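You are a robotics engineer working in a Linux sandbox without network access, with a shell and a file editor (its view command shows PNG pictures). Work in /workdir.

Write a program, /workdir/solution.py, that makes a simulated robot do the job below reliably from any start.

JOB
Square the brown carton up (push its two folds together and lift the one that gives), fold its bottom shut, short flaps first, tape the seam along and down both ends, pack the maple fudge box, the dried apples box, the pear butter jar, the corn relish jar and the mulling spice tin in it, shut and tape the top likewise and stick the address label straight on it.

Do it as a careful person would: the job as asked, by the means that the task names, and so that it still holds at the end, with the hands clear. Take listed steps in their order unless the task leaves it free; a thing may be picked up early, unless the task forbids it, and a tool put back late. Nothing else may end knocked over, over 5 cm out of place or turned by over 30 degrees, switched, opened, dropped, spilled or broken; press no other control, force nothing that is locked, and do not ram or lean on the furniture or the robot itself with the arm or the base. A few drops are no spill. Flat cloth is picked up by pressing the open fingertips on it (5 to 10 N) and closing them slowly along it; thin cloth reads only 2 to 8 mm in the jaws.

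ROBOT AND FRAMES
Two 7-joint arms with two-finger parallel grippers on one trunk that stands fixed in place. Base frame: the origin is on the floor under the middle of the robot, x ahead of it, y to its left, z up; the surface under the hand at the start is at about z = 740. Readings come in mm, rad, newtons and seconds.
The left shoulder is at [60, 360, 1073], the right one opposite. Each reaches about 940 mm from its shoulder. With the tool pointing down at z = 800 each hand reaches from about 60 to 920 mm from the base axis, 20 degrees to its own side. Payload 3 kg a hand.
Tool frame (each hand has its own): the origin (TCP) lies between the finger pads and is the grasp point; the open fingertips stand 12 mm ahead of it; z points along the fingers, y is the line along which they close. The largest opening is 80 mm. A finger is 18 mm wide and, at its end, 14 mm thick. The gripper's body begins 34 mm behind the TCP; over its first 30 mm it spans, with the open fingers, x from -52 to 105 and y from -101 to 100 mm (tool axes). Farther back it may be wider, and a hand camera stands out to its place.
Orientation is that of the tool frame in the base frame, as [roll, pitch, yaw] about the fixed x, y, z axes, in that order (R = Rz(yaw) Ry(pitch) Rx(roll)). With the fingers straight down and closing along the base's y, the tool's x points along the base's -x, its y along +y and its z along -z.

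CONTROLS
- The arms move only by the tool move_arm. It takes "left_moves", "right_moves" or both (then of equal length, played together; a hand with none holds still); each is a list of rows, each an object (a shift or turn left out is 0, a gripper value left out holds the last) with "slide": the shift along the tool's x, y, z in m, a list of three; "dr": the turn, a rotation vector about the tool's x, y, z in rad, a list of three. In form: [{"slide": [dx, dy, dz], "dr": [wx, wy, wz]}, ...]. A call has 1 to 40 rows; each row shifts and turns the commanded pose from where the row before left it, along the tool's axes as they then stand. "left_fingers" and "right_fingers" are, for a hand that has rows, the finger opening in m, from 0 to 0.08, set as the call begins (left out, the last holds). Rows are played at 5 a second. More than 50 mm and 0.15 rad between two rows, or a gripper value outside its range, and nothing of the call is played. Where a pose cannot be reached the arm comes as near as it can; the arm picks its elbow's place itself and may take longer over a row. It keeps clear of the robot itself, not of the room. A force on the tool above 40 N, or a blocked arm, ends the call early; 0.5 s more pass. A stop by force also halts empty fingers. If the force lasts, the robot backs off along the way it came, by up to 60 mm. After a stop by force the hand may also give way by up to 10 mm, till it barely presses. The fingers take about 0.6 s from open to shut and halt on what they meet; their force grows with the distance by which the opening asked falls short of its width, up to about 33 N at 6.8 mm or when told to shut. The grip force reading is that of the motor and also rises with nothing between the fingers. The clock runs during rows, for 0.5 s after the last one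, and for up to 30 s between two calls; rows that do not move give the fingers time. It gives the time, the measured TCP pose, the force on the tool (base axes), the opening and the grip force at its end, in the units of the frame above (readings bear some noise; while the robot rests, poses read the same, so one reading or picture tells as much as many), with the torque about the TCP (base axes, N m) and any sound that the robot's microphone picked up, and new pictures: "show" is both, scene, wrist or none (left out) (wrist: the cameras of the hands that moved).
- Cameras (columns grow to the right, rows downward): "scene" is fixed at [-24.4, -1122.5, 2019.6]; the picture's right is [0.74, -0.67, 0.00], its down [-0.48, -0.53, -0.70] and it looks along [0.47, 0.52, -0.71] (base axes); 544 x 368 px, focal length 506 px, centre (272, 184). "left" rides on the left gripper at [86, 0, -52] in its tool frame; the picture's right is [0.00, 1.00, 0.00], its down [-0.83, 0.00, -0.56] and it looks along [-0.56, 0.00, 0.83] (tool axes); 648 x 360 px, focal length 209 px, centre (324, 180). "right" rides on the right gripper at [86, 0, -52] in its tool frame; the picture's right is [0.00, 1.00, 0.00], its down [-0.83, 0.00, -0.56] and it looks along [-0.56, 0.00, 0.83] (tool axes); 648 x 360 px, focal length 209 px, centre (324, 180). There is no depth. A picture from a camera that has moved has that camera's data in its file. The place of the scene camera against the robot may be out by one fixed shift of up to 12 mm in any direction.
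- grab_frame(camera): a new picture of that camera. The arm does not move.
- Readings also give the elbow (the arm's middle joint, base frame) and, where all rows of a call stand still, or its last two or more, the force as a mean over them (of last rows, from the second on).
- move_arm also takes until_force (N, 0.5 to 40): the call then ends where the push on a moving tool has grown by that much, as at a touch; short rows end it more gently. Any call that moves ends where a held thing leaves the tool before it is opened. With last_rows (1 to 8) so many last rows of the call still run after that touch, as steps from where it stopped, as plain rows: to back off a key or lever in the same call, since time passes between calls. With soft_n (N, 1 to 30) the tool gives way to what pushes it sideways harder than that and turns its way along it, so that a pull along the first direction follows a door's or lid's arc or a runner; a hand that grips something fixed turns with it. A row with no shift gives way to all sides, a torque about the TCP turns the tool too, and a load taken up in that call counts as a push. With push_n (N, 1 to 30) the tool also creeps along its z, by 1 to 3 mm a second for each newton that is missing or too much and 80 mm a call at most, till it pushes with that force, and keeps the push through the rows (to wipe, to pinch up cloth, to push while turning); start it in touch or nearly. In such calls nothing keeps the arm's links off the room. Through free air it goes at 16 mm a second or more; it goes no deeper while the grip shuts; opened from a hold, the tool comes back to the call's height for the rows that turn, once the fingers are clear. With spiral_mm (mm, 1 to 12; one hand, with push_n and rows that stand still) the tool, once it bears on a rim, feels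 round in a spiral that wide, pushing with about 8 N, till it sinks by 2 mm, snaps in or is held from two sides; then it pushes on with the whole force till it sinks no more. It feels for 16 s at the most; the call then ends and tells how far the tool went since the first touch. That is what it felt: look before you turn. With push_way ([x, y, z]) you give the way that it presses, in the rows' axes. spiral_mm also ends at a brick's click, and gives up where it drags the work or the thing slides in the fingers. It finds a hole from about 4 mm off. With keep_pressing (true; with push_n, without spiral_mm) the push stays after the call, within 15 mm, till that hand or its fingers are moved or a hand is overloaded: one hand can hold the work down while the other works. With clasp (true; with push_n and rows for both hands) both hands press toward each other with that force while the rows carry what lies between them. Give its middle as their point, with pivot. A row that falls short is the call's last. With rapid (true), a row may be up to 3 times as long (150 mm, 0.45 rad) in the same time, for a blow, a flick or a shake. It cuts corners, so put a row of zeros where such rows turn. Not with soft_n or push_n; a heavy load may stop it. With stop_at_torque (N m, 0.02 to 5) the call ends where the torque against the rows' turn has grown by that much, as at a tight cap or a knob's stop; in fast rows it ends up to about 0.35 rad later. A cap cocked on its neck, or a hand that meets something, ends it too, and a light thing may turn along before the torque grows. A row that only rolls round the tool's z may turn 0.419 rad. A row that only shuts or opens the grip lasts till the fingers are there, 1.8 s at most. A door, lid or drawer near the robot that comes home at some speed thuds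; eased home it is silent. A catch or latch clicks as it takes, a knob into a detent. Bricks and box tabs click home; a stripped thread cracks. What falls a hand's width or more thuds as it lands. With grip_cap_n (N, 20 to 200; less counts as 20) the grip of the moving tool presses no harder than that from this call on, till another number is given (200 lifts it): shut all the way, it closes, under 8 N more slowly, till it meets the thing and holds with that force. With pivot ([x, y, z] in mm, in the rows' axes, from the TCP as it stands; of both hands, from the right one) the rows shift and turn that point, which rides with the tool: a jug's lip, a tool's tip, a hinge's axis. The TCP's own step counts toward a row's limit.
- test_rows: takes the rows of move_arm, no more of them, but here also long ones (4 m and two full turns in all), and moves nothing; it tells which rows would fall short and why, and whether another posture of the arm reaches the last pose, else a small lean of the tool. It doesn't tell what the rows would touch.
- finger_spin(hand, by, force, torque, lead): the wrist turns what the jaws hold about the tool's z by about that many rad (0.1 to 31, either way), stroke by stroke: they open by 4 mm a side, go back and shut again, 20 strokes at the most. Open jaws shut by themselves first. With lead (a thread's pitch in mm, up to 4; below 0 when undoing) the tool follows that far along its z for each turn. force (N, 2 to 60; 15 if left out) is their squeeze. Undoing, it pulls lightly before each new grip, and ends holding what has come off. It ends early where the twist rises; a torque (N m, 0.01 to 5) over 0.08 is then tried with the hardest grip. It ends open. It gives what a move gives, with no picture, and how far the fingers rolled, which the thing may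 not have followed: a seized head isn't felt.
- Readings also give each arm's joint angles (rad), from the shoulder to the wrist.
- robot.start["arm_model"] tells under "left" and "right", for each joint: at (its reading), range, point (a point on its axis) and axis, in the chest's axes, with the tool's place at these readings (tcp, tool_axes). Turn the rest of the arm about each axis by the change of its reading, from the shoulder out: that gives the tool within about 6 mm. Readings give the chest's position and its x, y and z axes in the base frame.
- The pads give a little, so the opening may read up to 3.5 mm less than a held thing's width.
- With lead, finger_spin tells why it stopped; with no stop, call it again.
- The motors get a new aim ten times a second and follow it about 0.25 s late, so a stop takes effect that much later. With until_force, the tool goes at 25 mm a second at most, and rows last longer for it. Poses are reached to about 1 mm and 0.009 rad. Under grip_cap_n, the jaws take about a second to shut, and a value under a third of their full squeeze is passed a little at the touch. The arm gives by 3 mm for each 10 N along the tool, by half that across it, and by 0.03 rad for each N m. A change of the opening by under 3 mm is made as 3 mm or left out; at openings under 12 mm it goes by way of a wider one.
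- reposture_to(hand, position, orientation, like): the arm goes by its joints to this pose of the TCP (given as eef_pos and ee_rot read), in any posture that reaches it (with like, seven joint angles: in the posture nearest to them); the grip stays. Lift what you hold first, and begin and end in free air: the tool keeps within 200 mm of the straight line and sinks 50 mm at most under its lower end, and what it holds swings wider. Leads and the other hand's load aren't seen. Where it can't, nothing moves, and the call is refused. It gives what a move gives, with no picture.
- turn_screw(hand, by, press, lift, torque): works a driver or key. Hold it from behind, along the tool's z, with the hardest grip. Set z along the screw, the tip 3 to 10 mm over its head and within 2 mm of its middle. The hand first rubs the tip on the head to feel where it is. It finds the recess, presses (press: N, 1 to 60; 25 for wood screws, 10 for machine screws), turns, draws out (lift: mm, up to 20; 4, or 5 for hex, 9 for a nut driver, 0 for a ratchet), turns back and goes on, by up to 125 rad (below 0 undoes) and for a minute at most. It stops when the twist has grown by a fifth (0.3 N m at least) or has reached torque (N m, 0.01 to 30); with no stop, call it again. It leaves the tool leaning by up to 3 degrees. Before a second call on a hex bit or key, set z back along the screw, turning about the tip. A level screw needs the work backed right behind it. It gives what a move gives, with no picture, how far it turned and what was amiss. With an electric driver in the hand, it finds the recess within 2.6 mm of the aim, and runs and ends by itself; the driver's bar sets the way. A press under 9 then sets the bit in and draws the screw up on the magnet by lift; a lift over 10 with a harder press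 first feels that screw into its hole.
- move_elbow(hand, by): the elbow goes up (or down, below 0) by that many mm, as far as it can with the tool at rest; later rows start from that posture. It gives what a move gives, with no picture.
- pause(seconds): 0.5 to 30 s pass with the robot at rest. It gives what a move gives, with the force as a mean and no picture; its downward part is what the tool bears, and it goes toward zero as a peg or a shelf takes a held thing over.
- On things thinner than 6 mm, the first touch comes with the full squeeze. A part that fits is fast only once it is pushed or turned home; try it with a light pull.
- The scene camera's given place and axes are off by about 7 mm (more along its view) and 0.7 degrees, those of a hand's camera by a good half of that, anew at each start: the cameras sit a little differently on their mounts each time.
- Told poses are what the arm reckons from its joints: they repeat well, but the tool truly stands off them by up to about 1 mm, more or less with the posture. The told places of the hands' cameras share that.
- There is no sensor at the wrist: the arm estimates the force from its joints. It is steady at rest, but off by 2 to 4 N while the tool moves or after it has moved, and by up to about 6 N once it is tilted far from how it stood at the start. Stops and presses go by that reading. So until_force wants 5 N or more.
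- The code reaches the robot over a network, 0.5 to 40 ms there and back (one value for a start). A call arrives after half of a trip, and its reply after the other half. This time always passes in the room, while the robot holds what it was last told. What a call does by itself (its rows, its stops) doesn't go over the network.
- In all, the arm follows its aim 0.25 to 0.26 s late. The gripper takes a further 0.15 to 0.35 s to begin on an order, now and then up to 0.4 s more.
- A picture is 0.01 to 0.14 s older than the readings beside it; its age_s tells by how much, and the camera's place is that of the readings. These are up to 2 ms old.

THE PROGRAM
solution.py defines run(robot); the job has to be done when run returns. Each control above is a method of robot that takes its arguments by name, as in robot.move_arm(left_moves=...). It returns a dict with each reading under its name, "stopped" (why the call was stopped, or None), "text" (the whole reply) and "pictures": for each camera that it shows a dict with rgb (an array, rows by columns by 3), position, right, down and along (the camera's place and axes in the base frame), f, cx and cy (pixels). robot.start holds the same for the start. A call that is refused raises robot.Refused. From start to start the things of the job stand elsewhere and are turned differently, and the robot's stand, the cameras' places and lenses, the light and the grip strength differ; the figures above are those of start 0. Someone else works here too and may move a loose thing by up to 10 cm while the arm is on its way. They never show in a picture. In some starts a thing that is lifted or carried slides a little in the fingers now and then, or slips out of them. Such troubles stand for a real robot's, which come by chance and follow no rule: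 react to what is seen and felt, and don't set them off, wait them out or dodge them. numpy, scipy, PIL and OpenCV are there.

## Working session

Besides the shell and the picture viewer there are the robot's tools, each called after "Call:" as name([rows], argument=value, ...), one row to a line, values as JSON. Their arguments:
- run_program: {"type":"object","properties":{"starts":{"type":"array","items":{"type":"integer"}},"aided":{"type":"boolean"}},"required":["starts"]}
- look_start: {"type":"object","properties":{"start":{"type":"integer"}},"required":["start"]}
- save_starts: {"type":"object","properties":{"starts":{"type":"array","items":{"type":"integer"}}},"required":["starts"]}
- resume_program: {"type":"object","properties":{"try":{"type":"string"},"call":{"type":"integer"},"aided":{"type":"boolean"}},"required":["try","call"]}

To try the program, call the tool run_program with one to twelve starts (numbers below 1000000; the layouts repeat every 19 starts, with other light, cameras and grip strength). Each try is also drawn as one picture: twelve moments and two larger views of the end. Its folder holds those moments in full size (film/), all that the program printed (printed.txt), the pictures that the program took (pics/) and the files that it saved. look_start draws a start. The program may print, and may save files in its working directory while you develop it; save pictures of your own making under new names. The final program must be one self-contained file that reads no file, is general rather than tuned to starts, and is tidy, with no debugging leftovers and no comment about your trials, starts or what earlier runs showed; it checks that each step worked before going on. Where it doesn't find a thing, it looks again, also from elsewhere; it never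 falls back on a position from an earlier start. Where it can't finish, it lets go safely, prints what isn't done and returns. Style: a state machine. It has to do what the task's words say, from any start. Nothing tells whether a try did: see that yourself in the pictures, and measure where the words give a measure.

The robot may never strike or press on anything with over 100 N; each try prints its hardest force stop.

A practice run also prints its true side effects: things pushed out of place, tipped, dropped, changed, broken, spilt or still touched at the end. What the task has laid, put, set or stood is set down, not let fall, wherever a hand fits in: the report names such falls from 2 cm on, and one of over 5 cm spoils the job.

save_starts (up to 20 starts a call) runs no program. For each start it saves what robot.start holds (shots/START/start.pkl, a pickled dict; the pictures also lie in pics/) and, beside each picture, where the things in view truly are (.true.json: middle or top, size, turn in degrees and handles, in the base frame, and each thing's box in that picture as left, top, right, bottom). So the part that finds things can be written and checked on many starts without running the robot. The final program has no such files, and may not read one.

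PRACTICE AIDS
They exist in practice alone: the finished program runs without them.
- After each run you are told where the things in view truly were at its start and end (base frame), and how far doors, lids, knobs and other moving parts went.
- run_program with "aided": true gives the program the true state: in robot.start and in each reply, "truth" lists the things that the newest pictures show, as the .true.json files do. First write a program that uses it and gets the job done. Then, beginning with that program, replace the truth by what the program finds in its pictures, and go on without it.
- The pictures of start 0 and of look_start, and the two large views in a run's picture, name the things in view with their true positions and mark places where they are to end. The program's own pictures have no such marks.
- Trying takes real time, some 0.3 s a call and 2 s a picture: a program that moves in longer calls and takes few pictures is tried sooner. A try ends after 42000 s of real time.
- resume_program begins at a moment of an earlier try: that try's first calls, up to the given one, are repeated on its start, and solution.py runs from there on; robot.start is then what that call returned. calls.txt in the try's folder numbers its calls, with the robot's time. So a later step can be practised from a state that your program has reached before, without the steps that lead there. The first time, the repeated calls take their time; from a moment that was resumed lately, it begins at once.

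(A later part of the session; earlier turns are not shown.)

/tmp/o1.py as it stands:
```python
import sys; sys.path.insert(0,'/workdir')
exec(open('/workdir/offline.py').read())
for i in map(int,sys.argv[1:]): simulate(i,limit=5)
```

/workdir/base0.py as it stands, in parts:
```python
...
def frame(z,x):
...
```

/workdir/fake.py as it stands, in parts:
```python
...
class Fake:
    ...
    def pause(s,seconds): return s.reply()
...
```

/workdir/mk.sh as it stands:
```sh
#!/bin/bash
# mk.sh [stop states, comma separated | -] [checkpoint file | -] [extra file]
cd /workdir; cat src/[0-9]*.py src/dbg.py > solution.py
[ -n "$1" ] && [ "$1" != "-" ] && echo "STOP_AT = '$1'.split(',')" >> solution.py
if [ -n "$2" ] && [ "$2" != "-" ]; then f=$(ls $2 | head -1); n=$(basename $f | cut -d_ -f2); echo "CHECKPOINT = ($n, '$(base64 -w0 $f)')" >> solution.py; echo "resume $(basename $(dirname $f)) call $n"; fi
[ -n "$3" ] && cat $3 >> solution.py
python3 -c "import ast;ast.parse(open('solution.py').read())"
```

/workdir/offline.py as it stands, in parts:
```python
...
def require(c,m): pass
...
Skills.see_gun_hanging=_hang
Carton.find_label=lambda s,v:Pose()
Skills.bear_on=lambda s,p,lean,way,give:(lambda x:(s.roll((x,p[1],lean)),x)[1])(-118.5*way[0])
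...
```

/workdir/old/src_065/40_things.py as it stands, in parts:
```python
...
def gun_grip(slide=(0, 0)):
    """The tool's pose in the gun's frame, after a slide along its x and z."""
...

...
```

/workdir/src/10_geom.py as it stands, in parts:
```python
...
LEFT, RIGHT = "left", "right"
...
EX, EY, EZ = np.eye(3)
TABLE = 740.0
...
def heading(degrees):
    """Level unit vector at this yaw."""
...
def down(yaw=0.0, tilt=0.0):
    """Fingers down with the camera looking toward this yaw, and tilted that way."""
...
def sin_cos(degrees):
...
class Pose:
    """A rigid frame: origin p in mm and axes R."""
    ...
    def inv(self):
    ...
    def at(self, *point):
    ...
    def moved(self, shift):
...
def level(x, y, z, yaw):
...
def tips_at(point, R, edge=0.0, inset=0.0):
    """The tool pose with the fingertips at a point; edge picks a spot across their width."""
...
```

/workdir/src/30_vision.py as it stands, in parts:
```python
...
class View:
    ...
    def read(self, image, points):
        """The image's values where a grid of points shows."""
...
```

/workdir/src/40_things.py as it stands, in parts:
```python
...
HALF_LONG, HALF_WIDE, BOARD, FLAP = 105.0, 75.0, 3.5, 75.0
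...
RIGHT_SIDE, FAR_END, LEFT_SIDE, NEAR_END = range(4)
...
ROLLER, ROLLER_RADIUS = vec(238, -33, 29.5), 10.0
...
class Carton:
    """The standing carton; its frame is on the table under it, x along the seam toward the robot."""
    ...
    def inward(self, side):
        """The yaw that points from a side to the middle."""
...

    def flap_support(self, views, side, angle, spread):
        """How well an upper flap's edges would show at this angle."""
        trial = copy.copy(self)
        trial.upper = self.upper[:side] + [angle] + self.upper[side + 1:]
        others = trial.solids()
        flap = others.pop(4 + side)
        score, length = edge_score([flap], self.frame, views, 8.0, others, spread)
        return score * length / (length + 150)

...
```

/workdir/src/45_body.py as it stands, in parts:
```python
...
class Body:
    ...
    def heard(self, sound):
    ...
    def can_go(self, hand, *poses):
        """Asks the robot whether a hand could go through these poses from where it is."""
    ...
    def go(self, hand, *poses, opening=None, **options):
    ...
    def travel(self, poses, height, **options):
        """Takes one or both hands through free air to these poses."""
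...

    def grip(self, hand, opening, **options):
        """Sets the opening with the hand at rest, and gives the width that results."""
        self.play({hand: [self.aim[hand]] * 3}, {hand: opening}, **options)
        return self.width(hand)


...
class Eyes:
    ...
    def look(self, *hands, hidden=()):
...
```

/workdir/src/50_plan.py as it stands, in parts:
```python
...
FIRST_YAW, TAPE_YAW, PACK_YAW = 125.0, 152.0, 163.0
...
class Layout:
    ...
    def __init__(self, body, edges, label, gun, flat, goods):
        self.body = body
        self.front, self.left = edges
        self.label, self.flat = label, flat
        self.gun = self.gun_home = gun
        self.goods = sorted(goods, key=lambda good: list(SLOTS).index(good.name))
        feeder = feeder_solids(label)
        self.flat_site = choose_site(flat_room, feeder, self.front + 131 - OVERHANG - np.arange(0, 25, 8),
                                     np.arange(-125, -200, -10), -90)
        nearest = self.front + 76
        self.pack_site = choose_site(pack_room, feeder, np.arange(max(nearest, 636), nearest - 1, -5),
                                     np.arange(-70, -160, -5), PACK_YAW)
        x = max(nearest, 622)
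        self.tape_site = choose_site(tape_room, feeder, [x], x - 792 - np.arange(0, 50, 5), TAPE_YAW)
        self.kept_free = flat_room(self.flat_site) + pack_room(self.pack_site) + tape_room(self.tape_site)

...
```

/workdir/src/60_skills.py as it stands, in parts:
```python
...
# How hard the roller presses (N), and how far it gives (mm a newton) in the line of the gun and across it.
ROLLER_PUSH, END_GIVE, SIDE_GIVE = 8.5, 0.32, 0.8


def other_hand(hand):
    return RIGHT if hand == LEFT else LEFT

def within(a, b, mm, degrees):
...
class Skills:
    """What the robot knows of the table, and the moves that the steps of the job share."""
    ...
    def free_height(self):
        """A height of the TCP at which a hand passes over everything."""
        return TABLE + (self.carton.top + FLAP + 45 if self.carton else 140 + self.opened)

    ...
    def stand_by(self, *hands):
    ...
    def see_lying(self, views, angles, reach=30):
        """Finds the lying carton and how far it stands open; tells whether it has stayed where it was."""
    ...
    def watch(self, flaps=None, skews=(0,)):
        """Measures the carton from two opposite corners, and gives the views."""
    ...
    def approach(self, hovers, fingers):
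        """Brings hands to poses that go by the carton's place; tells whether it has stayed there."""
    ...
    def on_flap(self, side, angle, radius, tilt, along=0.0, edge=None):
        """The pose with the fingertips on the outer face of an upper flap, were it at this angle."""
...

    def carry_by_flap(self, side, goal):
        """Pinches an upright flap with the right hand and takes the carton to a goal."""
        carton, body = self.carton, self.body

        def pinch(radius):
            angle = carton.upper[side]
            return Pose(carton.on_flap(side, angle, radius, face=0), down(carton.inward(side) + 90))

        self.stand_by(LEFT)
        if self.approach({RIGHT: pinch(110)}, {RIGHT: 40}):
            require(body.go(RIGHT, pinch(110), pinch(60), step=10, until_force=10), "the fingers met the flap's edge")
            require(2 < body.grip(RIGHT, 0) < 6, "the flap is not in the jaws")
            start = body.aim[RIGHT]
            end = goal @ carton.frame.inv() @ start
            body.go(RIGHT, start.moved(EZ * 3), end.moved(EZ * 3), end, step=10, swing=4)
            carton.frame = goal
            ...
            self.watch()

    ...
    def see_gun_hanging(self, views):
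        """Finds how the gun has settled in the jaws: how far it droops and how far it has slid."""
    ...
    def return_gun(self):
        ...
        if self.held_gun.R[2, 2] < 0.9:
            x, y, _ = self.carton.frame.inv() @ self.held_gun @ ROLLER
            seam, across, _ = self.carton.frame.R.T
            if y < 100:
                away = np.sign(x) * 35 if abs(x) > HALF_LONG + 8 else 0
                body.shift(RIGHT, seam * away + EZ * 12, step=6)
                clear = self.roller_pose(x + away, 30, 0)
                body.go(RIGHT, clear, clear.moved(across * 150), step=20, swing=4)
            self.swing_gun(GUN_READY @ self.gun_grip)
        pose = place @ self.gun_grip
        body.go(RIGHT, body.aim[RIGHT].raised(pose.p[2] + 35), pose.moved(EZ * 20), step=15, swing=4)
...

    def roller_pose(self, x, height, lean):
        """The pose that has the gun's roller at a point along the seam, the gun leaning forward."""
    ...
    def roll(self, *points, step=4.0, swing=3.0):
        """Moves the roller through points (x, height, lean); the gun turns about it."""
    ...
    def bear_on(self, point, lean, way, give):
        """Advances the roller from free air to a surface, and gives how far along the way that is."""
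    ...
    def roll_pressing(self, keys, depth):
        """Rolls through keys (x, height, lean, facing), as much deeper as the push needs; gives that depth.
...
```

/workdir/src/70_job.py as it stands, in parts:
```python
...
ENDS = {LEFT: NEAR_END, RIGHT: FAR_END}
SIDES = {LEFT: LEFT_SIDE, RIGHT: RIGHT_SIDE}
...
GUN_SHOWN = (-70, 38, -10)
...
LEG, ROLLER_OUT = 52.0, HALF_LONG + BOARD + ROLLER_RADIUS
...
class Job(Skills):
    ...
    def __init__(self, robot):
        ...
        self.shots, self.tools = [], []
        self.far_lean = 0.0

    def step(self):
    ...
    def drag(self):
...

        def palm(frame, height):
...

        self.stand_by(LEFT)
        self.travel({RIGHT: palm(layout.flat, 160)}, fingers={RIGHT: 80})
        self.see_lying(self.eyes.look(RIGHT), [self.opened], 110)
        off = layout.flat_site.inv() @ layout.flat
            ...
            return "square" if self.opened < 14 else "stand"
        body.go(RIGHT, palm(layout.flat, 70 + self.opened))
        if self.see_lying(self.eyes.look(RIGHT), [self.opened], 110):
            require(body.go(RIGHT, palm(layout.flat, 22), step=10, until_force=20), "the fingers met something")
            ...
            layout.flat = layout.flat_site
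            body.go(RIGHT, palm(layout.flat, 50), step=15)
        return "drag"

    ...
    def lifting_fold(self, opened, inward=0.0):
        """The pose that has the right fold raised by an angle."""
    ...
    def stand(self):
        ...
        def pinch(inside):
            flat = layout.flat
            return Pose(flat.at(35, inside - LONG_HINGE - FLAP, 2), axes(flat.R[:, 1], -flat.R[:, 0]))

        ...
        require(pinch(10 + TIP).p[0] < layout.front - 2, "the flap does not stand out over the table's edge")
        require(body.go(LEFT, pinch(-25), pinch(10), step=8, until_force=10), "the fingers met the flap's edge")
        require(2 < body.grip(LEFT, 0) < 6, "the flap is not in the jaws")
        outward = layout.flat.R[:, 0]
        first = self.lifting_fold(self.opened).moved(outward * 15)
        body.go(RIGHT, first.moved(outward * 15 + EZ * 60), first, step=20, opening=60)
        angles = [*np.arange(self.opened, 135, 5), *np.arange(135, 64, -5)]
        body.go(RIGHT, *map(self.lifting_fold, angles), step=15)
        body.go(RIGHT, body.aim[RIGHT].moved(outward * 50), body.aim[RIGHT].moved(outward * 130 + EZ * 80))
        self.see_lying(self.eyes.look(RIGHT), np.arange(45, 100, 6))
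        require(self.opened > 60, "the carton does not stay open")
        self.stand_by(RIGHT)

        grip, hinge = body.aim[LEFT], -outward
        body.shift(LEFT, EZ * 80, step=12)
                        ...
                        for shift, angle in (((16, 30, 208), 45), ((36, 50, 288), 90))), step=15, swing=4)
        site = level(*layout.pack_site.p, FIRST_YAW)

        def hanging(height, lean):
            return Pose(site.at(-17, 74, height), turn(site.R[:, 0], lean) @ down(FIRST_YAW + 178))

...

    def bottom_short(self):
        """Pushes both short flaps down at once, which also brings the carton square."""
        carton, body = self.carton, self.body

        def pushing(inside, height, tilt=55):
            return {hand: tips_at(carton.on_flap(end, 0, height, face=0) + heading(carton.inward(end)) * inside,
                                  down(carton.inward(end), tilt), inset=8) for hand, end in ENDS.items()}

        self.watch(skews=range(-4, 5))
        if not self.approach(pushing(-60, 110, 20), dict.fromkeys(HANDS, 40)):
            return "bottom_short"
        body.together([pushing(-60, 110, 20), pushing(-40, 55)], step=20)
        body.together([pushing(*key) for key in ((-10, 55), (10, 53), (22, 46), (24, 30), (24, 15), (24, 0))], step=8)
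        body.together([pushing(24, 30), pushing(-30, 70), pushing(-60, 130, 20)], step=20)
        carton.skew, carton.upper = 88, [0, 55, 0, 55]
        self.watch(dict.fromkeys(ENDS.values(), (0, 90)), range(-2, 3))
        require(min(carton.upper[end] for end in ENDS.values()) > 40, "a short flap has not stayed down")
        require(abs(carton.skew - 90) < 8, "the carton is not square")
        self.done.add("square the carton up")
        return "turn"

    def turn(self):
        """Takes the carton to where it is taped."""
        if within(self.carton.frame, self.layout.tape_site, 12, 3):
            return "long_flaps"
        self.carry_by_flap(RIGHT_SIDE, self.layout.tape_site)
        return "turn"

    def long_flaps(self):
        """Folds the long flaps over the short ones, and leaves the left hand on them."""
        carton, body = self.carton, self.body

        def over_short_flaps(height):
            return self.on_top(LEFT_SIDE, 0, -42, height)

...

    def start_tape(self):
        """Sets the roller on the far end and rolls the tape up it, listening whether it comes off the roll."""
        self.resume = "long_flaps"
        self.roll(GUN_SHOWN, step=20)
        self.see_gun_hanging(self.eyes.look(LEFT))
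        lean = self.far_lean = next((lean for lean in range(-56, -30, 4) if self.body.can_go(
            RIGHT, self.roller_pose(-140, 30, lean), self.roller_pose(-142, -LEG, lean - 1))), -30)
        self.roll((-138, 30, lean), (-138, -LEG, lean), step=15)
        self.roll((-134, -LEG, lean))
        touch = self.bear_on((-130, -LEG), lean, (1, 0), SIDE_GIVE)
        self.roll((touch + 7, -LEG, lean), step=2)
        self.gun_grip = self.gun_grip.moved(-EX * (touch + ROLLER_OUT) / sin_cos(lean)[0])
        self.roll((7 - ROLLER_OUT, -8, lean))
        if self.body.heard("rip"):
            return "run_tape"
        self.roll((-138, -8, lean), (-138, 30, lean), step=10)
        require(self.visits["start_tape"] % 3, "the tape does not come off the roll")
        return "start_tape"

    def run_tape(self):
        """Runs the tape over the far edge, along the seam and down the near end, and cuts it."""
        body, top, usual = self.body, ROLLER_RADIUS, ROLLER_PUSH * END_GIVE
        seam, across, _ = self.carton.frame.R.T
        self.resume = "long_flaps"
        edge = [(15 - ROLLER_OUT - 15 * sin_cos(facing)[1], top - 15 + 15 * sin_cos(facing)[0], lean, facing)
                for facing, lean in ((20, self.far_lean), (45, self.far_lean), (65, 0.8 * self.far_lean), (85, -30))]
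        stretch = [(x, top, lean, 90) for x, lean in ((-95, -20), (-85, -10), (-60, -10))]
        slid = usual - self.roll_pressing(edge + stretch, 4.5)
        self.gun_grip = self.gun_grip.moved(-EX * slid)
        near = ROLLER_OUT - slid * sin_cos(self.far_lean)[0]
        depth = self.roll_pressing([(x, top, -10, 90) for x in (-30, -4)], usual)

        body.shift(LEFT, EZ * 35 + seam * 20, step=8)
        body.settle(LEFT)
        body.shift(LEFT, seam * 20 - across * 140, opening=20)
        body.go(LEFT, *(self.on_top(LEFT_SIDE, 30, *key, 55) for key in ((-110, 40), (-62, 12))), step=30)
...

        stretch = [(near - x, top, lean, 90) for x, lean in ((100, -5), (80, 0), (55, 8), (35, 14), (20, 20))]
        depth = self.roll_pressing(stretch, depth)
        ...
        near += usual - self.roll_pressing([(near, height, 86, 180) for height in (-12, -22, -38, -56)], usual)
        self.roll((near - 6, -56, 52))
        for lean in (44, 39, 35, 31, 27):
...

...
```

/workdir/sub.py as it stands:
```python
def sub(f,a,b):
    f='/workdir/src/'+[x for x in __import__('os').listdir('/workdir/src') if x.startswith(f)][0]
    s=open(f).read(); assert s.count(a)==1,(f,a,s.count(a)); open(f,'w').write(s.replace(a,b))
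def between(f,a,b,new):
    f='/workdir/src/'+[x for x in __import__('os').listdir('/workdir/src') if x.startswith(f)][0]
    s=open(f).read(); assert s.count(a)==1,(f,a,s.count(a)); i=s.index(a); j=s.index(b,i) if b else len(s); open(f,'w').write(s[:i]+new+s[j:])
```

```bash
cd /workdir && cat > /tmp/ed.py <<'EOF'
import sys; sys.path.insert(0,'/workdir')
from sub import *
sub('70','Pose(flat.at(35, inside','Pose(flat.at(8, inside')
sub('70','''        first = self.lifting_fold(self.opened).moved(outward * 15)
        body.go(RIGHT, first.moved(outward * 15 + EZ * 60), first, step=20, opening=60)
        angles = [*np.arange(self.opened, 135, 5), *np.arange(135, 64, -5)]
        body.go(RIGHT, *map(self.lifting_fold, angles), step=15)
        body.go(RIGHT, body.aim[RIGHT].moved(outward * 50), body.aim[RIGHT].moved(outward * 130 + EZ * 80))
        self.see_lying(self.eyes.look(RIGHT), np.arange(45, 100, 6))
        require(self.opened > 60, "the carton does not stay open")
''','''        for bent in (152, 160, 166):
            first = self.lifting_fold(self.opened).moved(outward * 15)
            body.go(RIGHT, first.moved(outward * 15 + EZ * 60), first, step=20, opening=60)
            angles = [*np.arange(self.opened, bent, 5), *np.arange(bent, 64, -5)]
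            body.go(RIGHT, *map(self.lifting_fold, angles), step=15)
            body.go(RIGHT, body.aim[RIGHT].moved(outward * 50), body.aim[RIGHT].moved(outward * 130 + EZ * 80))
            self.see_lying(self.eyes.look(RIGHT), np.arange(45, 110, 6))
            if self.opened > 182:
                break
        require(self.opened > 60, "the carton does not stay open")
''')
sub('70','''            return Pose(site.at(-17, 74, height), turn''','''            s, c = sin_cos(self.opened)
            return Pose(site.at(HALF_WIDE * c - 8, HALF_WIDE * s + 2, height), turn''')
EOF
python3 /tmp/ed.py; cat > h_old.py <<'EOF'
def HOOK(job):
    L = job.layout
    if not hasattr(L, "pack_site"):
        L.pack_site = L.work_site; L.tape_site = level(max(L.front + 76, 622), max(L.front + 76, 622) - 792, TABLE, TAPE_YAW)
EOF
ls runs/067_start48/ck_*stand*; ./mk.sh turn 'runs/087_start42/ck_86_stand.bin' h_old.py
```

```text
runs/067_start48/ck_113_stand.bin
runs/067_start48/ck_141_stand.bin
runs/067_start48/ck_200_stand.bin
resume 087_start42 call 86
```

Call:
resume_program(try="087_start42", call=86, aided=true)

```text
start 42: the program ran to its end; ended at 645 s after 153 calls; force stops 2, the hardest at 60 N; side effects: none; picture: runs/089_start42/film.png
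truly, at the start (base frame, mm): brown carton middle [749.0, -267.0, 742.0], turned -91.0 degrees; maple fudge box middle [731.0, -48.0, 758.0], turned 129.0 degrees; brown carton inside top [700.0, -266.0, 818.0], turned -91.0 degrees; dried apples box middle [715.0, 56.0, 762.0], turned -82.0 degrees; pear butter jar middle [607.0, -17.0, 763.0], turned -108.0 degrees; corn relish jar middle [582.0, 199.0, 763.0], turned -92.0 degrees; mulling spice tin middle [631.0, 106.0, 760.0], turned -68.0 degrees; address label middle [887.0, 30.0, 815.0], turned -86.0 degrees; brown carton back bottom flap middle [654.0, -415.0, 751.0], turned to 0.0 degrees (shut 90.0, open 0.0); brown carton right bottom flap middle [657.0, -446.0, 744.0], turned to -0.0 degrees (shut 90.0, open 0.0); brown carton front bottom flap middle [655.0, -265.0, 742.0], turned to 0.0 degrees (shut 90.0, open 0.0); brown carton left bottom flap middle [660.0, -235.0, 748.0], turned to 0.0 degrees (shut 90.0, open 0.0); brown carton back wall middle [747.0, -417.0, 751.0], turned to 178.0 degrees (shut 90.0, open 0.0); brown carton right wall middle [747.0, -447.0, 744.0], turned to 2.0 degrees (shut 90.0, open 0.0); label feeder middle [913.0, 32.0, 777.0], turned -86.0 degrees; brown carton left wall middle [750.0, -237.0, 748.0], turned to 2.0 degrees (shut 90.0, open 0.0)
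truly, at the end (base frame, mm): brown carton middle [639.0, -90.0, 742.0], turned -79.0 degrees; maple fudge box middle [730.0, 333.0, 758.0], turned 73.0 degrees; brown carton inside top [590.0, -100.0, 818.0], turned -79.0 degrees; dried apples box middle [623.0, 278.0, 762.0], turned -107.0 degrees; pear butter jar middle [777.0, 243.0, 763.0], turned -174.0 degrees; corn relish jar middle [582.0, 199.0, 763.0], turned -92.0 degrees; mulling spice tin middle [696.0, 252.0, 760.0], turned -135.0 degrees; address label middle [887.0, 30.0, 815.0], turned -86.0 degrees; brown carton back bottom flap middle [565.0, -204.0, 859.0], turned to 0.8 degrees (shut 90.0, open 0.0); brown carton right bottom flap middle [580.0, -260.0, 799.0], turned to -0.1 degrees (shut 90.0, open 0.0); brown carton back wall middle [657.0, -186.0, 860.0], turned to 130.4 degrees (shut 90.0, open 0.0); brown carton right wall middle [668.0, -242.0, 800.0], turned to 49.6 degrees (shut 90.0, open 0.0); red tape gun middle [753.0, -597.0, 769.0], turned 19.0 degrees; brown carton right top flap middle [757.0, -225.0, 799.0], turned to -0.0 degrees (shut 90.0, open 0.0); brown carton back top flap middle [749.0, -167.0, 860.0], turned to 0.2 degrees (shut 90.0, open 0.0)
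truly, parts that move: brown carton back bottom flap turns from 90 (shut) to 0 (open) degrees: 0 at the start, 0 to 0.8 on the way, 0.8 at the end; brown carton right bottom flap turns from 90 (shut) to 0 (open) degrees: -0 at the start, -0.1 to -0 on the way, -0.1 at the end; brown carton front bottom flap turns from 90 (shut) to 0 (open) degrees: 0 at the start, 0 to 0.5 on the way, 0.5 at the end; brown carton left bottom flap turns from 90 (shut) to 0 (open) degrees: 0 at the start, 0 to 0.4 on the way, 0.4 at the end; brown carton back wall turns from 90 (shut) to 0 (open) degrees: 178 at the start, 45 to 178 on the way, 130.4 at the end; brown carton right wall turns from 90 (shut) to 0 (open) degrees: 2 at the start, 2 to 135 on the way, 49.6 at the end; brown carton left wall turns from 90 (shut) to 0 (open) degrees: 2 at the start, 2 to 135 on the way, 49.6 at the end; brown carton back top flap turns from 90 (shut) to 0 (open) degrees: 0 at the start, 0 to 0.2 on the way, 0.2 at the end
stand: a move was cut short: stopped in row 26 (right hand): the force on the tool passed its limit at 60 N (the readings are from after the stop); the commanded pose is now the measured one
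stand: a move was cut short: stopped in row 9 (right hand): the force on the tool passed its limit at 48 N (the readings are from after the stop); the commanded pose is now the measured one
drag: the lying carton is not where it was
drag: the lying carton is not where it was
drag: the lying carton is not where it was
drag: the lying carton is not where it was
drag: the lying carton is not where it was
drag: the lying carton is not where it was
Not done: square the carton up; fold the bottom shut; tape the bottom; pack the goods; fold the top shut; tape the top; stick the label on
ended #239 t=645
```

```bash
cd /workdir && cut -c1-170 runs/089*/log.txt | sed 's/e\[[^]]*\]//g' | grep " >\|==\|stopped"
```

```text
== stand #86 t=0
 >#90 see_lying [ 639.1 -122.7] -91.3 op26 true - kw154 lw25 rw25 sc0.51 3.2s
  #94 t=198 R[ 644 -131  854]  F[ 2.  -0.9  1.9] w59.9 stopped in row 26 (right hand): the force on the tool passed its limit at 60 N (the readings ar
== recover #94 t=198
 >#108 see_lying [ 637.9 -117.5] -88.5 op80 true - fb0 kw102 lw77 rw77 sc0.41 56.9s
 >#108 see_good maple  [730.6 332.2] true [-0.5 -0.8 18. ] yaw-0 tilt0 sc0.54 0.2s
 >#108 see_good dried  [622.8 276.2] true [-1.7 -0.3 22. ] yaw+1 tilt0 sc0.57 0.2s
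 >#108 see_good pear   [777.5 240.9] true [-1.8 -1.1 23. ] yaw-67 tilt0 sc0.49 0.1s
 >#108 see_good corn   [582.6 198. ] true [-0.6  1.  23. ] yaw+88 tilt0 sc0.56 0.1s
 >#108 see_good mulli  [696.5 251.3] true [-0.5 -0.7 20. ] yaw-28 tilt0 sc0.49 0.1s
== clear #108 t=223
== drag #108 t=223
 >#112 see_lying [ 637.8 -116.3] -88.4 op80 true - fb0 kw102 lw77 rw77 sc0.49 1.0s
== stand #112 t=260
 >#116 see_lying [ 644.  -134.3] -85.5 op83 true [-19.7 -29.5   2. ] yaw+11 tilt0 fb0 kw119 lb0 lw60 rw60 sc0.29 3.0s
  #120 t=282 R[ 652 -205  899]  F[-0.7 -1.3  4.3] w59.9 stopped in row 9 (right hand): the force on the tool passed its limit at 48 N (the readings ar
== recover #120 t=282
 >#134 see_lying [ 644. -131.] -79.3 op66 true [-4.1 -0.2  2. ] yaw+0 tilt0 kb0 kt0 kw115 lb0 lw64 rw64 sc0.43 55.4s
 >#134 see_good maple  [731.  332.7] true [ 0.  -1.1 18. ] yaw-0 tilt0 sc0.64 0.2s
 >#134 see_good dried  [622.8 276.2] true [-1.7 -0.3 22. ] yaw+0 tilt0 sc0.65 0.1s
 >#134 see_good pear   [777.2 241.4] true [-1.5 -0.7 23. ] yaw-67 tilt0 sc0.55 0.1s
 >#134 see_good corn   [583. 198.] true [-1.  1. 23.] yaw+88 tilt0 sc0.56 0.1s
 >#134 see_good mulli  [696.7 251.5] true [-0.3 -0.8 20. ] yaw-28 tilt0 sc0.49 0.1s
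== clear #134 t=306
== drag #134 t=306
 >#138 see_lying [ 644.4 -131. ] -79.0 op66 true [-4.2 -0.6  2. ] yaw+0 tilt0 fb0 kb0 kt0 kw115 lb0 lw64 rb0 rw64 sc0.38 1.1s
 >#140 see_lying [ 644.4 -131. ] -79.0 op66 true [-18.5  -0.8   2. ] yaw+0 tilt0 fb0 kb0 kt0 kw122 lw57 rb0 rw57 sc0.15 1.0s
== recover #140 t=345
 >#153 see_lying [ 641.  -115.7] -79.4 op59 true [-2.8 -0.5  2. ] yaw+0 tilt0 fb0 kb0 kt0 kw122 lb0 lw57 rw57 sc0.47 55.5s
 >#153 see_good maple  [731.  332.3] true [-0.4 -1.2 18. ] yaw-0 tilt0 sc0.66 0.2s
 >#153 see_good dried  [622.8 276.2] true [-1.7 -0.3 22. ] yaw+1 tilt0 sc0.68 0.2s
 >#153 see_good pear   [777.  241.4] true [-1.5 -0.5 23. ] yaw-67 tilt0 sc0.59 0.1s
 >#153 see_good corn   [582.6 198. ] true [-0.6  1.  23. ] yaw+88 tilt0 sc0.60 0.1s
 >#153 see_good mulli  [700.5 255.3] true [ 4.4 -3.4 20. ] yaw-28 tilt0 sc0.56 0.1s
== drag #153 t=364
 >#157 see_lying [ 641.  -115.7] -78.9 op59 true - fb0 kb0 kt0 kw122 lb0 lw57 rb0 rw57 sc0.35 1.1s
 >#159 see_lying [ 641.  -115.7] -78.9 op59 true - fb0 kb0 kt0 kw126 lb0 lw53 rb0 rw53 sc0.14 1.0s
== recover #159 t=404
 >#172 see_lying [ 639. -111.] -78.8 op56 true [-5.9  1.2  2. ] yaw-0 tilt0 fb0 kb0 kt0 kw126 lb0 lw53 rw53 sc0.35 58.2s
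 >#172 see_good maple  [730.7 332.1] true [-0.7 -0.9 18. ] yaw-0 tilt0 sc0.67 0.2s
 >#172 see_good dried  [622.8 275.9] true [-2.1 -0.4 22. ] yaw+0 tilt0 sc0.69 0.2s
 >#172 see_good pear   [776.8 241. ] true [-2.  -0.3 23. ] yaw-67 tilt0 sc0.61 0.1s
 >#172 see_good corn   [582.6 198. ] true [-0.6  1.  23. ] yaw+88 tilt0 sc0.63 0.1s
 >#172 see_good mulli  [696.6 251.9] true [ 0.1 -0.7 20. ] yaw-28 tilt0 sc0.57 0.1s
== drag #172 t=423
 >#176 see_lying [ 641.  -104.7] -78.8 op54 true - fb0 kb0 kt0 kw126 lb0 lw53 rb0 rw53 sc0.27 1.0s
 >#178 see_lying [ 641.  -104.7] -78.8 op54 true - fb0 kb0 kt0 kw130 lb0 lw49 rb0 rw49 sc0.22 1.1s
== recover #178 t=462
 >#191 see_lying [ 638.5 -100.7] -79.3 op51 true [-2.7  0.   2. ] yaw+0 tilt0 fb0 kb0 kt0 kw130 lb0 lw49 rw49 sc0.48 57.4s
 >#191 see_good maple  [730.7 332.5] true [-0.3 -0.8 18. ] yaw+0 tilt0 sc0.70 0.2s
 >#191 see_good dried  [622.4 276.2] true [-1.9  0.1 22. ] yaw+0 tilt0 sc0.71 0.2s
 >#191 see_good pear   [776.8 241.4] true [-1.6 -0.2 23. ] yaw-67 tilt0 sc0.61 0.1s
 >#191 see_good corn   [582.2 198.4] true [-0.2  0.6 23. ] yaw+88 tilt0 sc0.64 0.1s
 >#191 see_good mulli  [700.  255.4] true [ 4.4 -2.9 20. ] yaw-28 tilt0 sc0.57 0.1s
== drag #191 t=481
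 >#195 see_lying [ 638.5 -100.7] -78.6 op51 true - fb0 kb0 kt0 kw130 lb0 lw49 rb0 rw49 sc0.41 1.1s
 >#197 see_lying [ 638.5 -100.7] -78.6 op51 true - fb0 kb0 kt0 kw130 lb0 lw49 rb0 rw49 sc0.11 1.3s
== recover #197 t=520
 >#210 see_lying [638.9 -96.5] -79.4 op50 true [-1.5  0.4  2. ] yaw+0 tilt0 fb0 kb0 kt0 kw130 lb0 lw49 sc0.45 54.9s
 >#210 see_good maple  [730.7 332.2] true [-0.5 -0.9 18. ] yaw-0 tilt0 sc0.72 0.2s
 >#210 see_good dried  [622.8 276.2] true [-1.7 -0.3 22. ] yaw+0 tilt0 sc0.72 0.2s
 >#210 see_good pear   [776.8 240.6] true [-2.3 -0.4 23. ] yaw-67 tilt0 sc0.62 0.1s
 >#210 see_good corn   [582.6 197.6] true [-0.6  1.4 23. ] yaw+88 tilt0 sc0.65 0.1s
 >#210 see_good mulli  [696.6 251.2] true [-0.6 -0.8 20. ] yaw-28 tilt0 sc0.57 0.1s
== drag #210 t=540
 >#214 see_lying [640.9 -96.1] -79.2 op50 true [-1.4 -1.7  2. ] yaw+0 tilt0 kb0 kt0 kw130 lb0 lw49 rb0 rw49 sc0.39 1.0s
 >#216 see_lying [640.9 -96.1] -79.2 op50 true [-2.6 -2.5  2. ] yaw+0 tilt0 fb0 kb0 kt0 kw131 lw48 rb0 rw48 sc0.12 1.1s
== recover #216 t=579
 >#229 see_lying [637.2 -96.6] -78.9 op51 true [-3.4  1.5  2. ] yaw-0 tilt0 fb0 kb0 kt0 kw130 lb0 lw49 sc0.47 59.1s
 >#229 see_good maple  [730.7 332.3] true [-0.5 -0.9 18. ] yaw+0 tilt0 sc0.70 0.2s
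 >#229 see_good dried  [622.8 276.2] true [-1.7 -0.3 22. ] yaw+0 tilt0 sc0.71 0.2s
 >#229 see_good pear   [776.8 241.1] true [-1.9 -0.3 23. ] yaw-67 tilt0 sc0.62 0.1s
 >#229 see_good corn   [582.6 198. ] true [-0.6  1.  23. ] yaw+88 tilt0 sc0.64 0.1s
 >#229 see_good mulli  [697.1 251.8] true [ 0.1 -1.2 20. ] yaw-28 tilt0 sc0.58 0.1s
== drag #229 t=598
 >#233 see_lying [640.5 -93.2] -78.9 op50 true [-0.7 -2.4  2. ] yaw-0 tilt0 kb0 kt0 kw130 lb0 lw49 rb0 rw49 sc0.31 1.2s
 >#235 see_lying [640.5 -93.2] -78.9 op50 true [-3.5 -0.8  2. ] yaw-0 tilt0 fb0 kb0 kt0 kw131 lw48 rb0 rw48 sc0.20 1.2s
== give_up #235 t=638
== report #239 t=645
```

```bash
cd /workdir && cat > /tmp/ed.py <<'EOF'
import sys; sys.path.insert(0,'/workdir')
from sub import *
sub('70','Pose(flat.at(8, inside','Pose(flat.at(35, inside')
between('70','        for bent in (152, 160, 166):','        self.stand_by(RIGHT)\n\n        grip','''        first = self.lifting_fold(self.opened).moved(outward * 15)
        body.go(RIGHT, first.moved(outward * 15 + EZ * 60), first, step=20, opening=60)
        body.go(RIGHT, *map(self.lifting_fold, np.linspace(self.opened, 135, 22)), step=15)
        body.wait(8)
        body.go(RIGHT, *map(self.lifting_fold, range(130, 59, -5)), step=15)
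        body.go(RIGHT, body.aim[RIGHT].moved(outward * 50), body.aim[RIGHT].moved(outward * 130 + EZ * 80))
        self.see_lying(self.eyes.look(RIGHT), np.arange(45, 100, 6))
        require(self.opened > 50, "the carton does not stay open")
''')
sub('70','HALF_WIDE * c - 8, HALF_WIDE * s + 2','HALF_WIDE * c - 42, HALF_WIDE * s + 3')
sub('45','''    def grip(self, hand, opening, **options):''','''    def wait(self, seconds):
        self.state = self.robot.pause(seconds=seconds)

    def grip(self, hand, opening, **options):''')
between('70','    def bottom_short(self):','    def turn(self):','''    def bottom_short(self):
        """Holds the carton by a long flap and pushes a short flap down, which also brings the carton square."""
        carton, body, site = self.carton, self.body, self.layout.first_site
        self.watch(dict.fromkeys(ENDS.values(), (-10, 90)), range(-4, 5))
        hand = next((hand for hand in (RIGHT, LEFT) if carton.upper[ENDS[hand]] < 38), None)
        if hand is None:
            require(abs(carton.skew - 90) < 8, "the carton is not square")
            self.done.add("square the carton up")
            return "turn"
        if not within(carton.frame, site, 55, 10):
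            self.carry_by_flap(RIGHT_SIDE, site)
            return "bottom_short"
        holder, end, side, sign = other_hand(hand), ENDS[hand], SIDES[hand], 1 if hand == RIGHT else -1

        def pinch(radius):
            point = carton.squared(side).on_flap(side, carton.upper[side], radius, 35 * sign, face=0)
            return Pose(point, down(carton.inward(side) - 90))

        def pushing(model, inside, height, tilt=55):
            point = model.on_flap(end, 0, height, face=0) + heading(model.inward(end)) * inside
            return tips_at(point + model.frame.R[:, 1] * 6 * sign, down(model.inward(end), tilt), inset=8)

        if self.approach({holder: pinch(110), hand: pushing(carton, -60, 110, 20)}, {holder: 40, hand: 50}):
            self.pinch_flap(holder, pinch(110), pinch(60))
            body.go(hand, pushing(carton, -60, 110, 20), pushing(carton, -45, 55), step=20)
            square = carton.squared(side)
            body.go(hand, *(pushing(square, *key) for key in ((-10, 55), (10, 53), (22, 46), (24, 30))), step=6)
            body.go(hand, pushing(square, 24, 0), step=5, until_force=22)
            body.go(hand, pushing(square, 24, 30), pushing(square, -30, 70), pushing(square, -60, 130, 20), step=20)
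            carton.frame, carton.skew, carton.upper[end] = square.frame, 87, 55
            body.grip(holder, 40)
        return "bottom_short"

''')
sub('70','''        site = level(*layout.pack_site.p, FIRST_YAW)
''','''        site = layout.first_site
''')
sub('50','''        x = max(nearest, 622)
''','''        self.first_site = level(*self.pack_site.p, FIRST_YAW)
        x = max(nearest, 622)
''')
sub('40','''    def flap_support(self''','''    def squared(self, side):
        """The carton as it would stand if it were pushed square while one long side is held."""
        square = copy.copy(self)
        shift = (heading(self.skew) - EY) * HALF_WIDE * (1 if side == RIGHT_SIDE else -1)
        square.frame, square.skew = self.frame @ Pose(shift), 90
        return square

    def flap_support(self''')
sub('60','''    def carry_by_flap(self, side, goal):''','''    def pinch_flap(self, hand, *poses):
        require(self.body.go(hand, *poses, step=10, until_force=10), "the fingers met the flap's edge")
        require(2 < self.body.grip(hand, 0) < 6, "the flap is not in the jaws")

    def carry_by_flap(self, side, goal):''')
sub('60','''            require(body.go(RIGHT, pinch(110), pinch(60), step=10, until_force=10), "the fingers met the flap's edge")
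            require(2 < body.grip(RIGHT, 0) < 6, "the flap is not in the jaws")
''','''            self.pinch_flap(RIGHT, pinch(110), pinch(60))
''')
sub('70','''        require(body.go(LEFT, pinch(-25), pinch(10), step=8, until_force=10), "the fingers met the flap's edge")
        require(2 < body.grip(LEFT, 0) < 6, "the flap is not in the jaws")
''','''        self.pinch_flap(LEFT, pinch(-25), pinch(10))
''')
between('70','    def start_tape','        body.shift(LEFT, EZ * 35 + seam * 20','''    def start_tape(self):
        """Rolls the tape up the far end, listening whether it comes off the roll, and over the edge."""
        carton, body, pressed = self.carton, self.body, 7 - ROLLER_OUT
        self.resume = "long_flaps"
        self.roll(GUN_SHOWN, step=20)
        self.see_gun_hanging(self.eyes.look(LEFT))
        width = body.width(RIGHT)
        lean = next((lean for lean in range(-56, -30, 4) if body.can_go(
            RIGHT, self.roller_pose(-140, 30, lean), self.roller_pose(-140, -LEG, lean - 1))), -30)
        self.roll((-138, 30, lean), (-138, -LEG, lean), step=15)
        self.roll((-134, -LEG, lean))
        touch = self.bear_on((-130, -LEG), lean, (1, 0), SIDE_GIVE)
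        self.roll((touch + 7, -LEG, lean), step=2)
        self.gun_grip = self.gun_grip.moved(-EX * (touch + ROLLER_OUT) / sin_cos(lean)[0])
        self.roll((pressed, -8, lean))
        if not body.heard("rip"):
            self.roll((-134, -8, lean), (-134, 30, lean), GUN_SHOWN, step=10)
            require(self.visits["start_tape"] % 3, "the tape does not come off the roll")
            return "start_tape"
        clear = ROLLER_RADIUS + TWIST_SAG * max(0, body.width(RIGHT) - width)
        self.roll((pressed, clear, lean), (-104, clear + 4, 0.6 * lean), (-100, 17, -10))
        depth = ROLLER_RADIUS + USUAL_DEPTH - self.bear_on((-100, 13), -10, (0, -1), END_GIVE)
        slid = USUAL_DEPTH - self.roll_pressing([(x, ROLLER_RADIUS, -10, 90) for x in (-96, -86, -60)], depth)
        self.gun_grip = self.gun_grip.moved(-EX * slid)
        carton.frame = carton.frame @ Pose(-EX * slid * sin_cos(lean)[0])
        return "run_tape"

    def run_tape(self):
        """Runs the tape along the seam and down the near end, and cuts it."""
        body, top = self.body, ROLLER_RADIUS
        seam, across, _ = self.carton.frame.R.T
        self.resume = "long_flaps"
        depth = self.roll_pressing([(x, top, -10, 90) for x in (-30, -4)], USUAL_DEPTH)

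''')
between('70','        stretch = [(near - x, top','        self.roll((near - 6, -56, 52))','''        stretch = [(x, top, lean, 90) for x, lean in ((18, -5), (38, 0), (63, 8), (83, 14), (98, 20))]
        depth = self.roll_pressing(stretch, depth)
        self.roll((112, top - depth, 30), (123, 2, 45), (125, -6, 65), (125, -8, 86))
        near = self.bear_on((121, -8), 86, (-1, 0), END_GIVE)
        stretch = [(near, height, 86, 180) for height in (-12, -22, -38, -56)]
        near += USUAL_DEPTH - self.roll_pressing(stretch, USUAL_DEPTH)
''')
sub('70','''        self.far_lean = 0.0
''','')
sub('60','''ROLLER_PUSH, END_GIVE, SIDE_GIVE = 8.5, 0.32, 0.8
''','''ROLLER_PUSH, END_GIVE, SIDE_GIVE = 8.5, 0.32, 0.8
USUAL_DEPTH = ROLLER_PUSH * END_GIVE
# How far the roller sags for each mm by which the twisting gun pries the jaws open.
TWIST_SAG = 9.5
''')
sub('60','''            x, y, _ = self.carton.frame.inv() @ self.held_gun @ ROLLER
            seam, across, _ = self.carton.frame.R.T
            if y < 100:
                away = np.sign(x) * 35 if abs(x) > HALF_LONG + 8 else 0
                body.shift(RIGHT, seam * away + EZ * 12, step=6)
                clear = self.roller_pose(x + away, 30, 0)
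                body.go(RIGHT, clear, clear.moved(across * 150), step=20, swing=4)
''','''            x, y, _ = self.carton.frame.inv() @ self.held_gun @ ROLLER
            seam, across, _ = self.carton.frame.R.T
            if y < 100:
                away = np.clip(x, -134, 150) + (35 if x > HALF_LONG + 8 else -15 if x < -HALF_LONG else 0) - x
                with contextlib.suppress(Trouble):
                    body.shift(RIGHT, seam * away + EZ * 12, step=6)
                clear = self.roller_pose(x + away, 30, 0)
                body.go(RIGHT, clear, clear.moved(across * 150), step=20, swing=4)
''')
sub('60','''away = np.clip(x, -134, 150) + (35 if x > HALF_LONG + 8 else -15 if x < -HALF_LONG else 0) - x''','''away = 35 if x > HALF_LONG + 8 else -15 if x < -HALF_LONG else 0''')
sub('70','''        self.travel({RIGHT: palm(layout.flat, 160)}, fingers={RIGHT: 80})
''','''        top = 2 * HALF_WIDE * sin_cos(self.opened)[0]
        self.travel({RIGHT: palm(layout.flat, top + 155)}, fingers={RIGHT: 80})
''')
sub('70','''        body.go(RIGHT, palm(layout.flat, 70 + self.opened))
''','''        body.go(RIGHT, palm(layout.flat, top + 67))
''')
sub('70','''            body.go(RIGHT, palm(layout.flat, 50), step=15)
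''','''            body.go(RIGHT, palm(layout.flat, top + 45), step=15)
            if self.opened > 8:
                body.go(RIGHT, palm(layout.flat, top + 155))
                self.see_lying(self.eyes.look(RIGHT), np.arange(2, self.opened + 5, 8), 60)
''')
sub('60','else 140 + self.opened)','else 140 + 1.3 * self.opened)')
s=open('offline.py').read()
s=s.replace("Carton.find_label=","""def _watch(s,*a,_w=Skills.watch,**k): return _w(s,*a,**k)
Carton.find_label=""")
open('offline.py','w').write(s)
EOF
python3 /tmp/ed.py && cat > h_old.py <<'EOF'
def HOOK(job):
    L = job.layout
    if not hasattr(L, "pack_site"):
        L.pack_site = L.work_site; L.tape_site = level(max(L.front + 76, 622), max(L.front + 76, 622) - 792, TABLE, TAPE_YAW)
    L.first_site = level(*L.pack_site.p, FIRST_YAW)
EOF
sed -i 's/limit=5/limit=12/' /tmp/o1.py; python3 /tmp/o1.py 13 4 | grep "LAYOUT\|bottom_short\|stand\|hang_gun\|turn\|done\|Not" | cut -c1-200; ./mk.sh fold_out 'runs/087_start42/ck_86_stand.bin' h_old.py
```

```text
LAYOUT 13 [666. -75.] [ 666. -126.]
The parcel is done.
LAYOUT 4 [636. -70.] [ 622. -170.]
The parcel is done.
resume 087_start42 call 86
```

```bash
cd /workdir && ls && wc -l src/*.py && cat mk.sh && tail -5 solution.py
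```

```text
base0.py
dev.py
e0.py
e1.py
e2.py
e3.py
e4.py
e5.py
e6.py
ex.py
fake.py
h_bs.py
h_chop.py
h_deep.py
h_old.py
h_reach.py
h_skew.py
h_start.py
h_top.py
lay.py
lg.sh
log.txt
mk.sh
off.py
offline.py
old
pics
plan_test.py
rl.sh
runs
rv.py
shots
solution.py
src
src_bak_0620
start0
strip.py
sub.py
t_goods.py
t_hang.py
t_survey.py
t_tape.py
v
vis.py
vw.py
   161 src/10_geom.py
   322 src/30_vision.py
   319 src/40_things.py
   189 src/45_body.py
   224 src/50_plan.py
   454 src/60_skills.py
   615 src/70_job.py
   113 src/dbg.py
  2397 total
#!/bin/bash
# mk.sh [stop states, comma separated | -] [checkpoint file | -] [extra file]
cd /workdir; cat src/[0-9]*.py src/dbg.py > solution.py
[ -n "$1" ] && [ "$1" != "-" ] && echo "STOP_AT = '$1'.split(',')" >> solution.py
if [ -n "$2" ] && [ "$2" != "-" ]; then f=$(ls $2 | head -1); n=$(basename $f | cut -d_ -f2); echo "CHECKPOINT = ($n, '$(base64 -w0 $f)')" >> solution.py; echo "resume $(basename $(dirname $f)) call $n"; fi
[ -n "$3" ] && cat $3 >> solution.py
python3 -c "import ast;ast.parse(open('solution.py').read())"
def HOOK(job):
    L = job.layout
    if not hasattr(L, "pack_site"):
        L.pack_site = L.work_site; L.tape_site = level(max(L.front + 76, 622), max(L.front + 76, 622) - 792, TABLE, TAPE_YAW)
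    L.first_site = level(*L.pack_site.p, FIRST_YAW)
```

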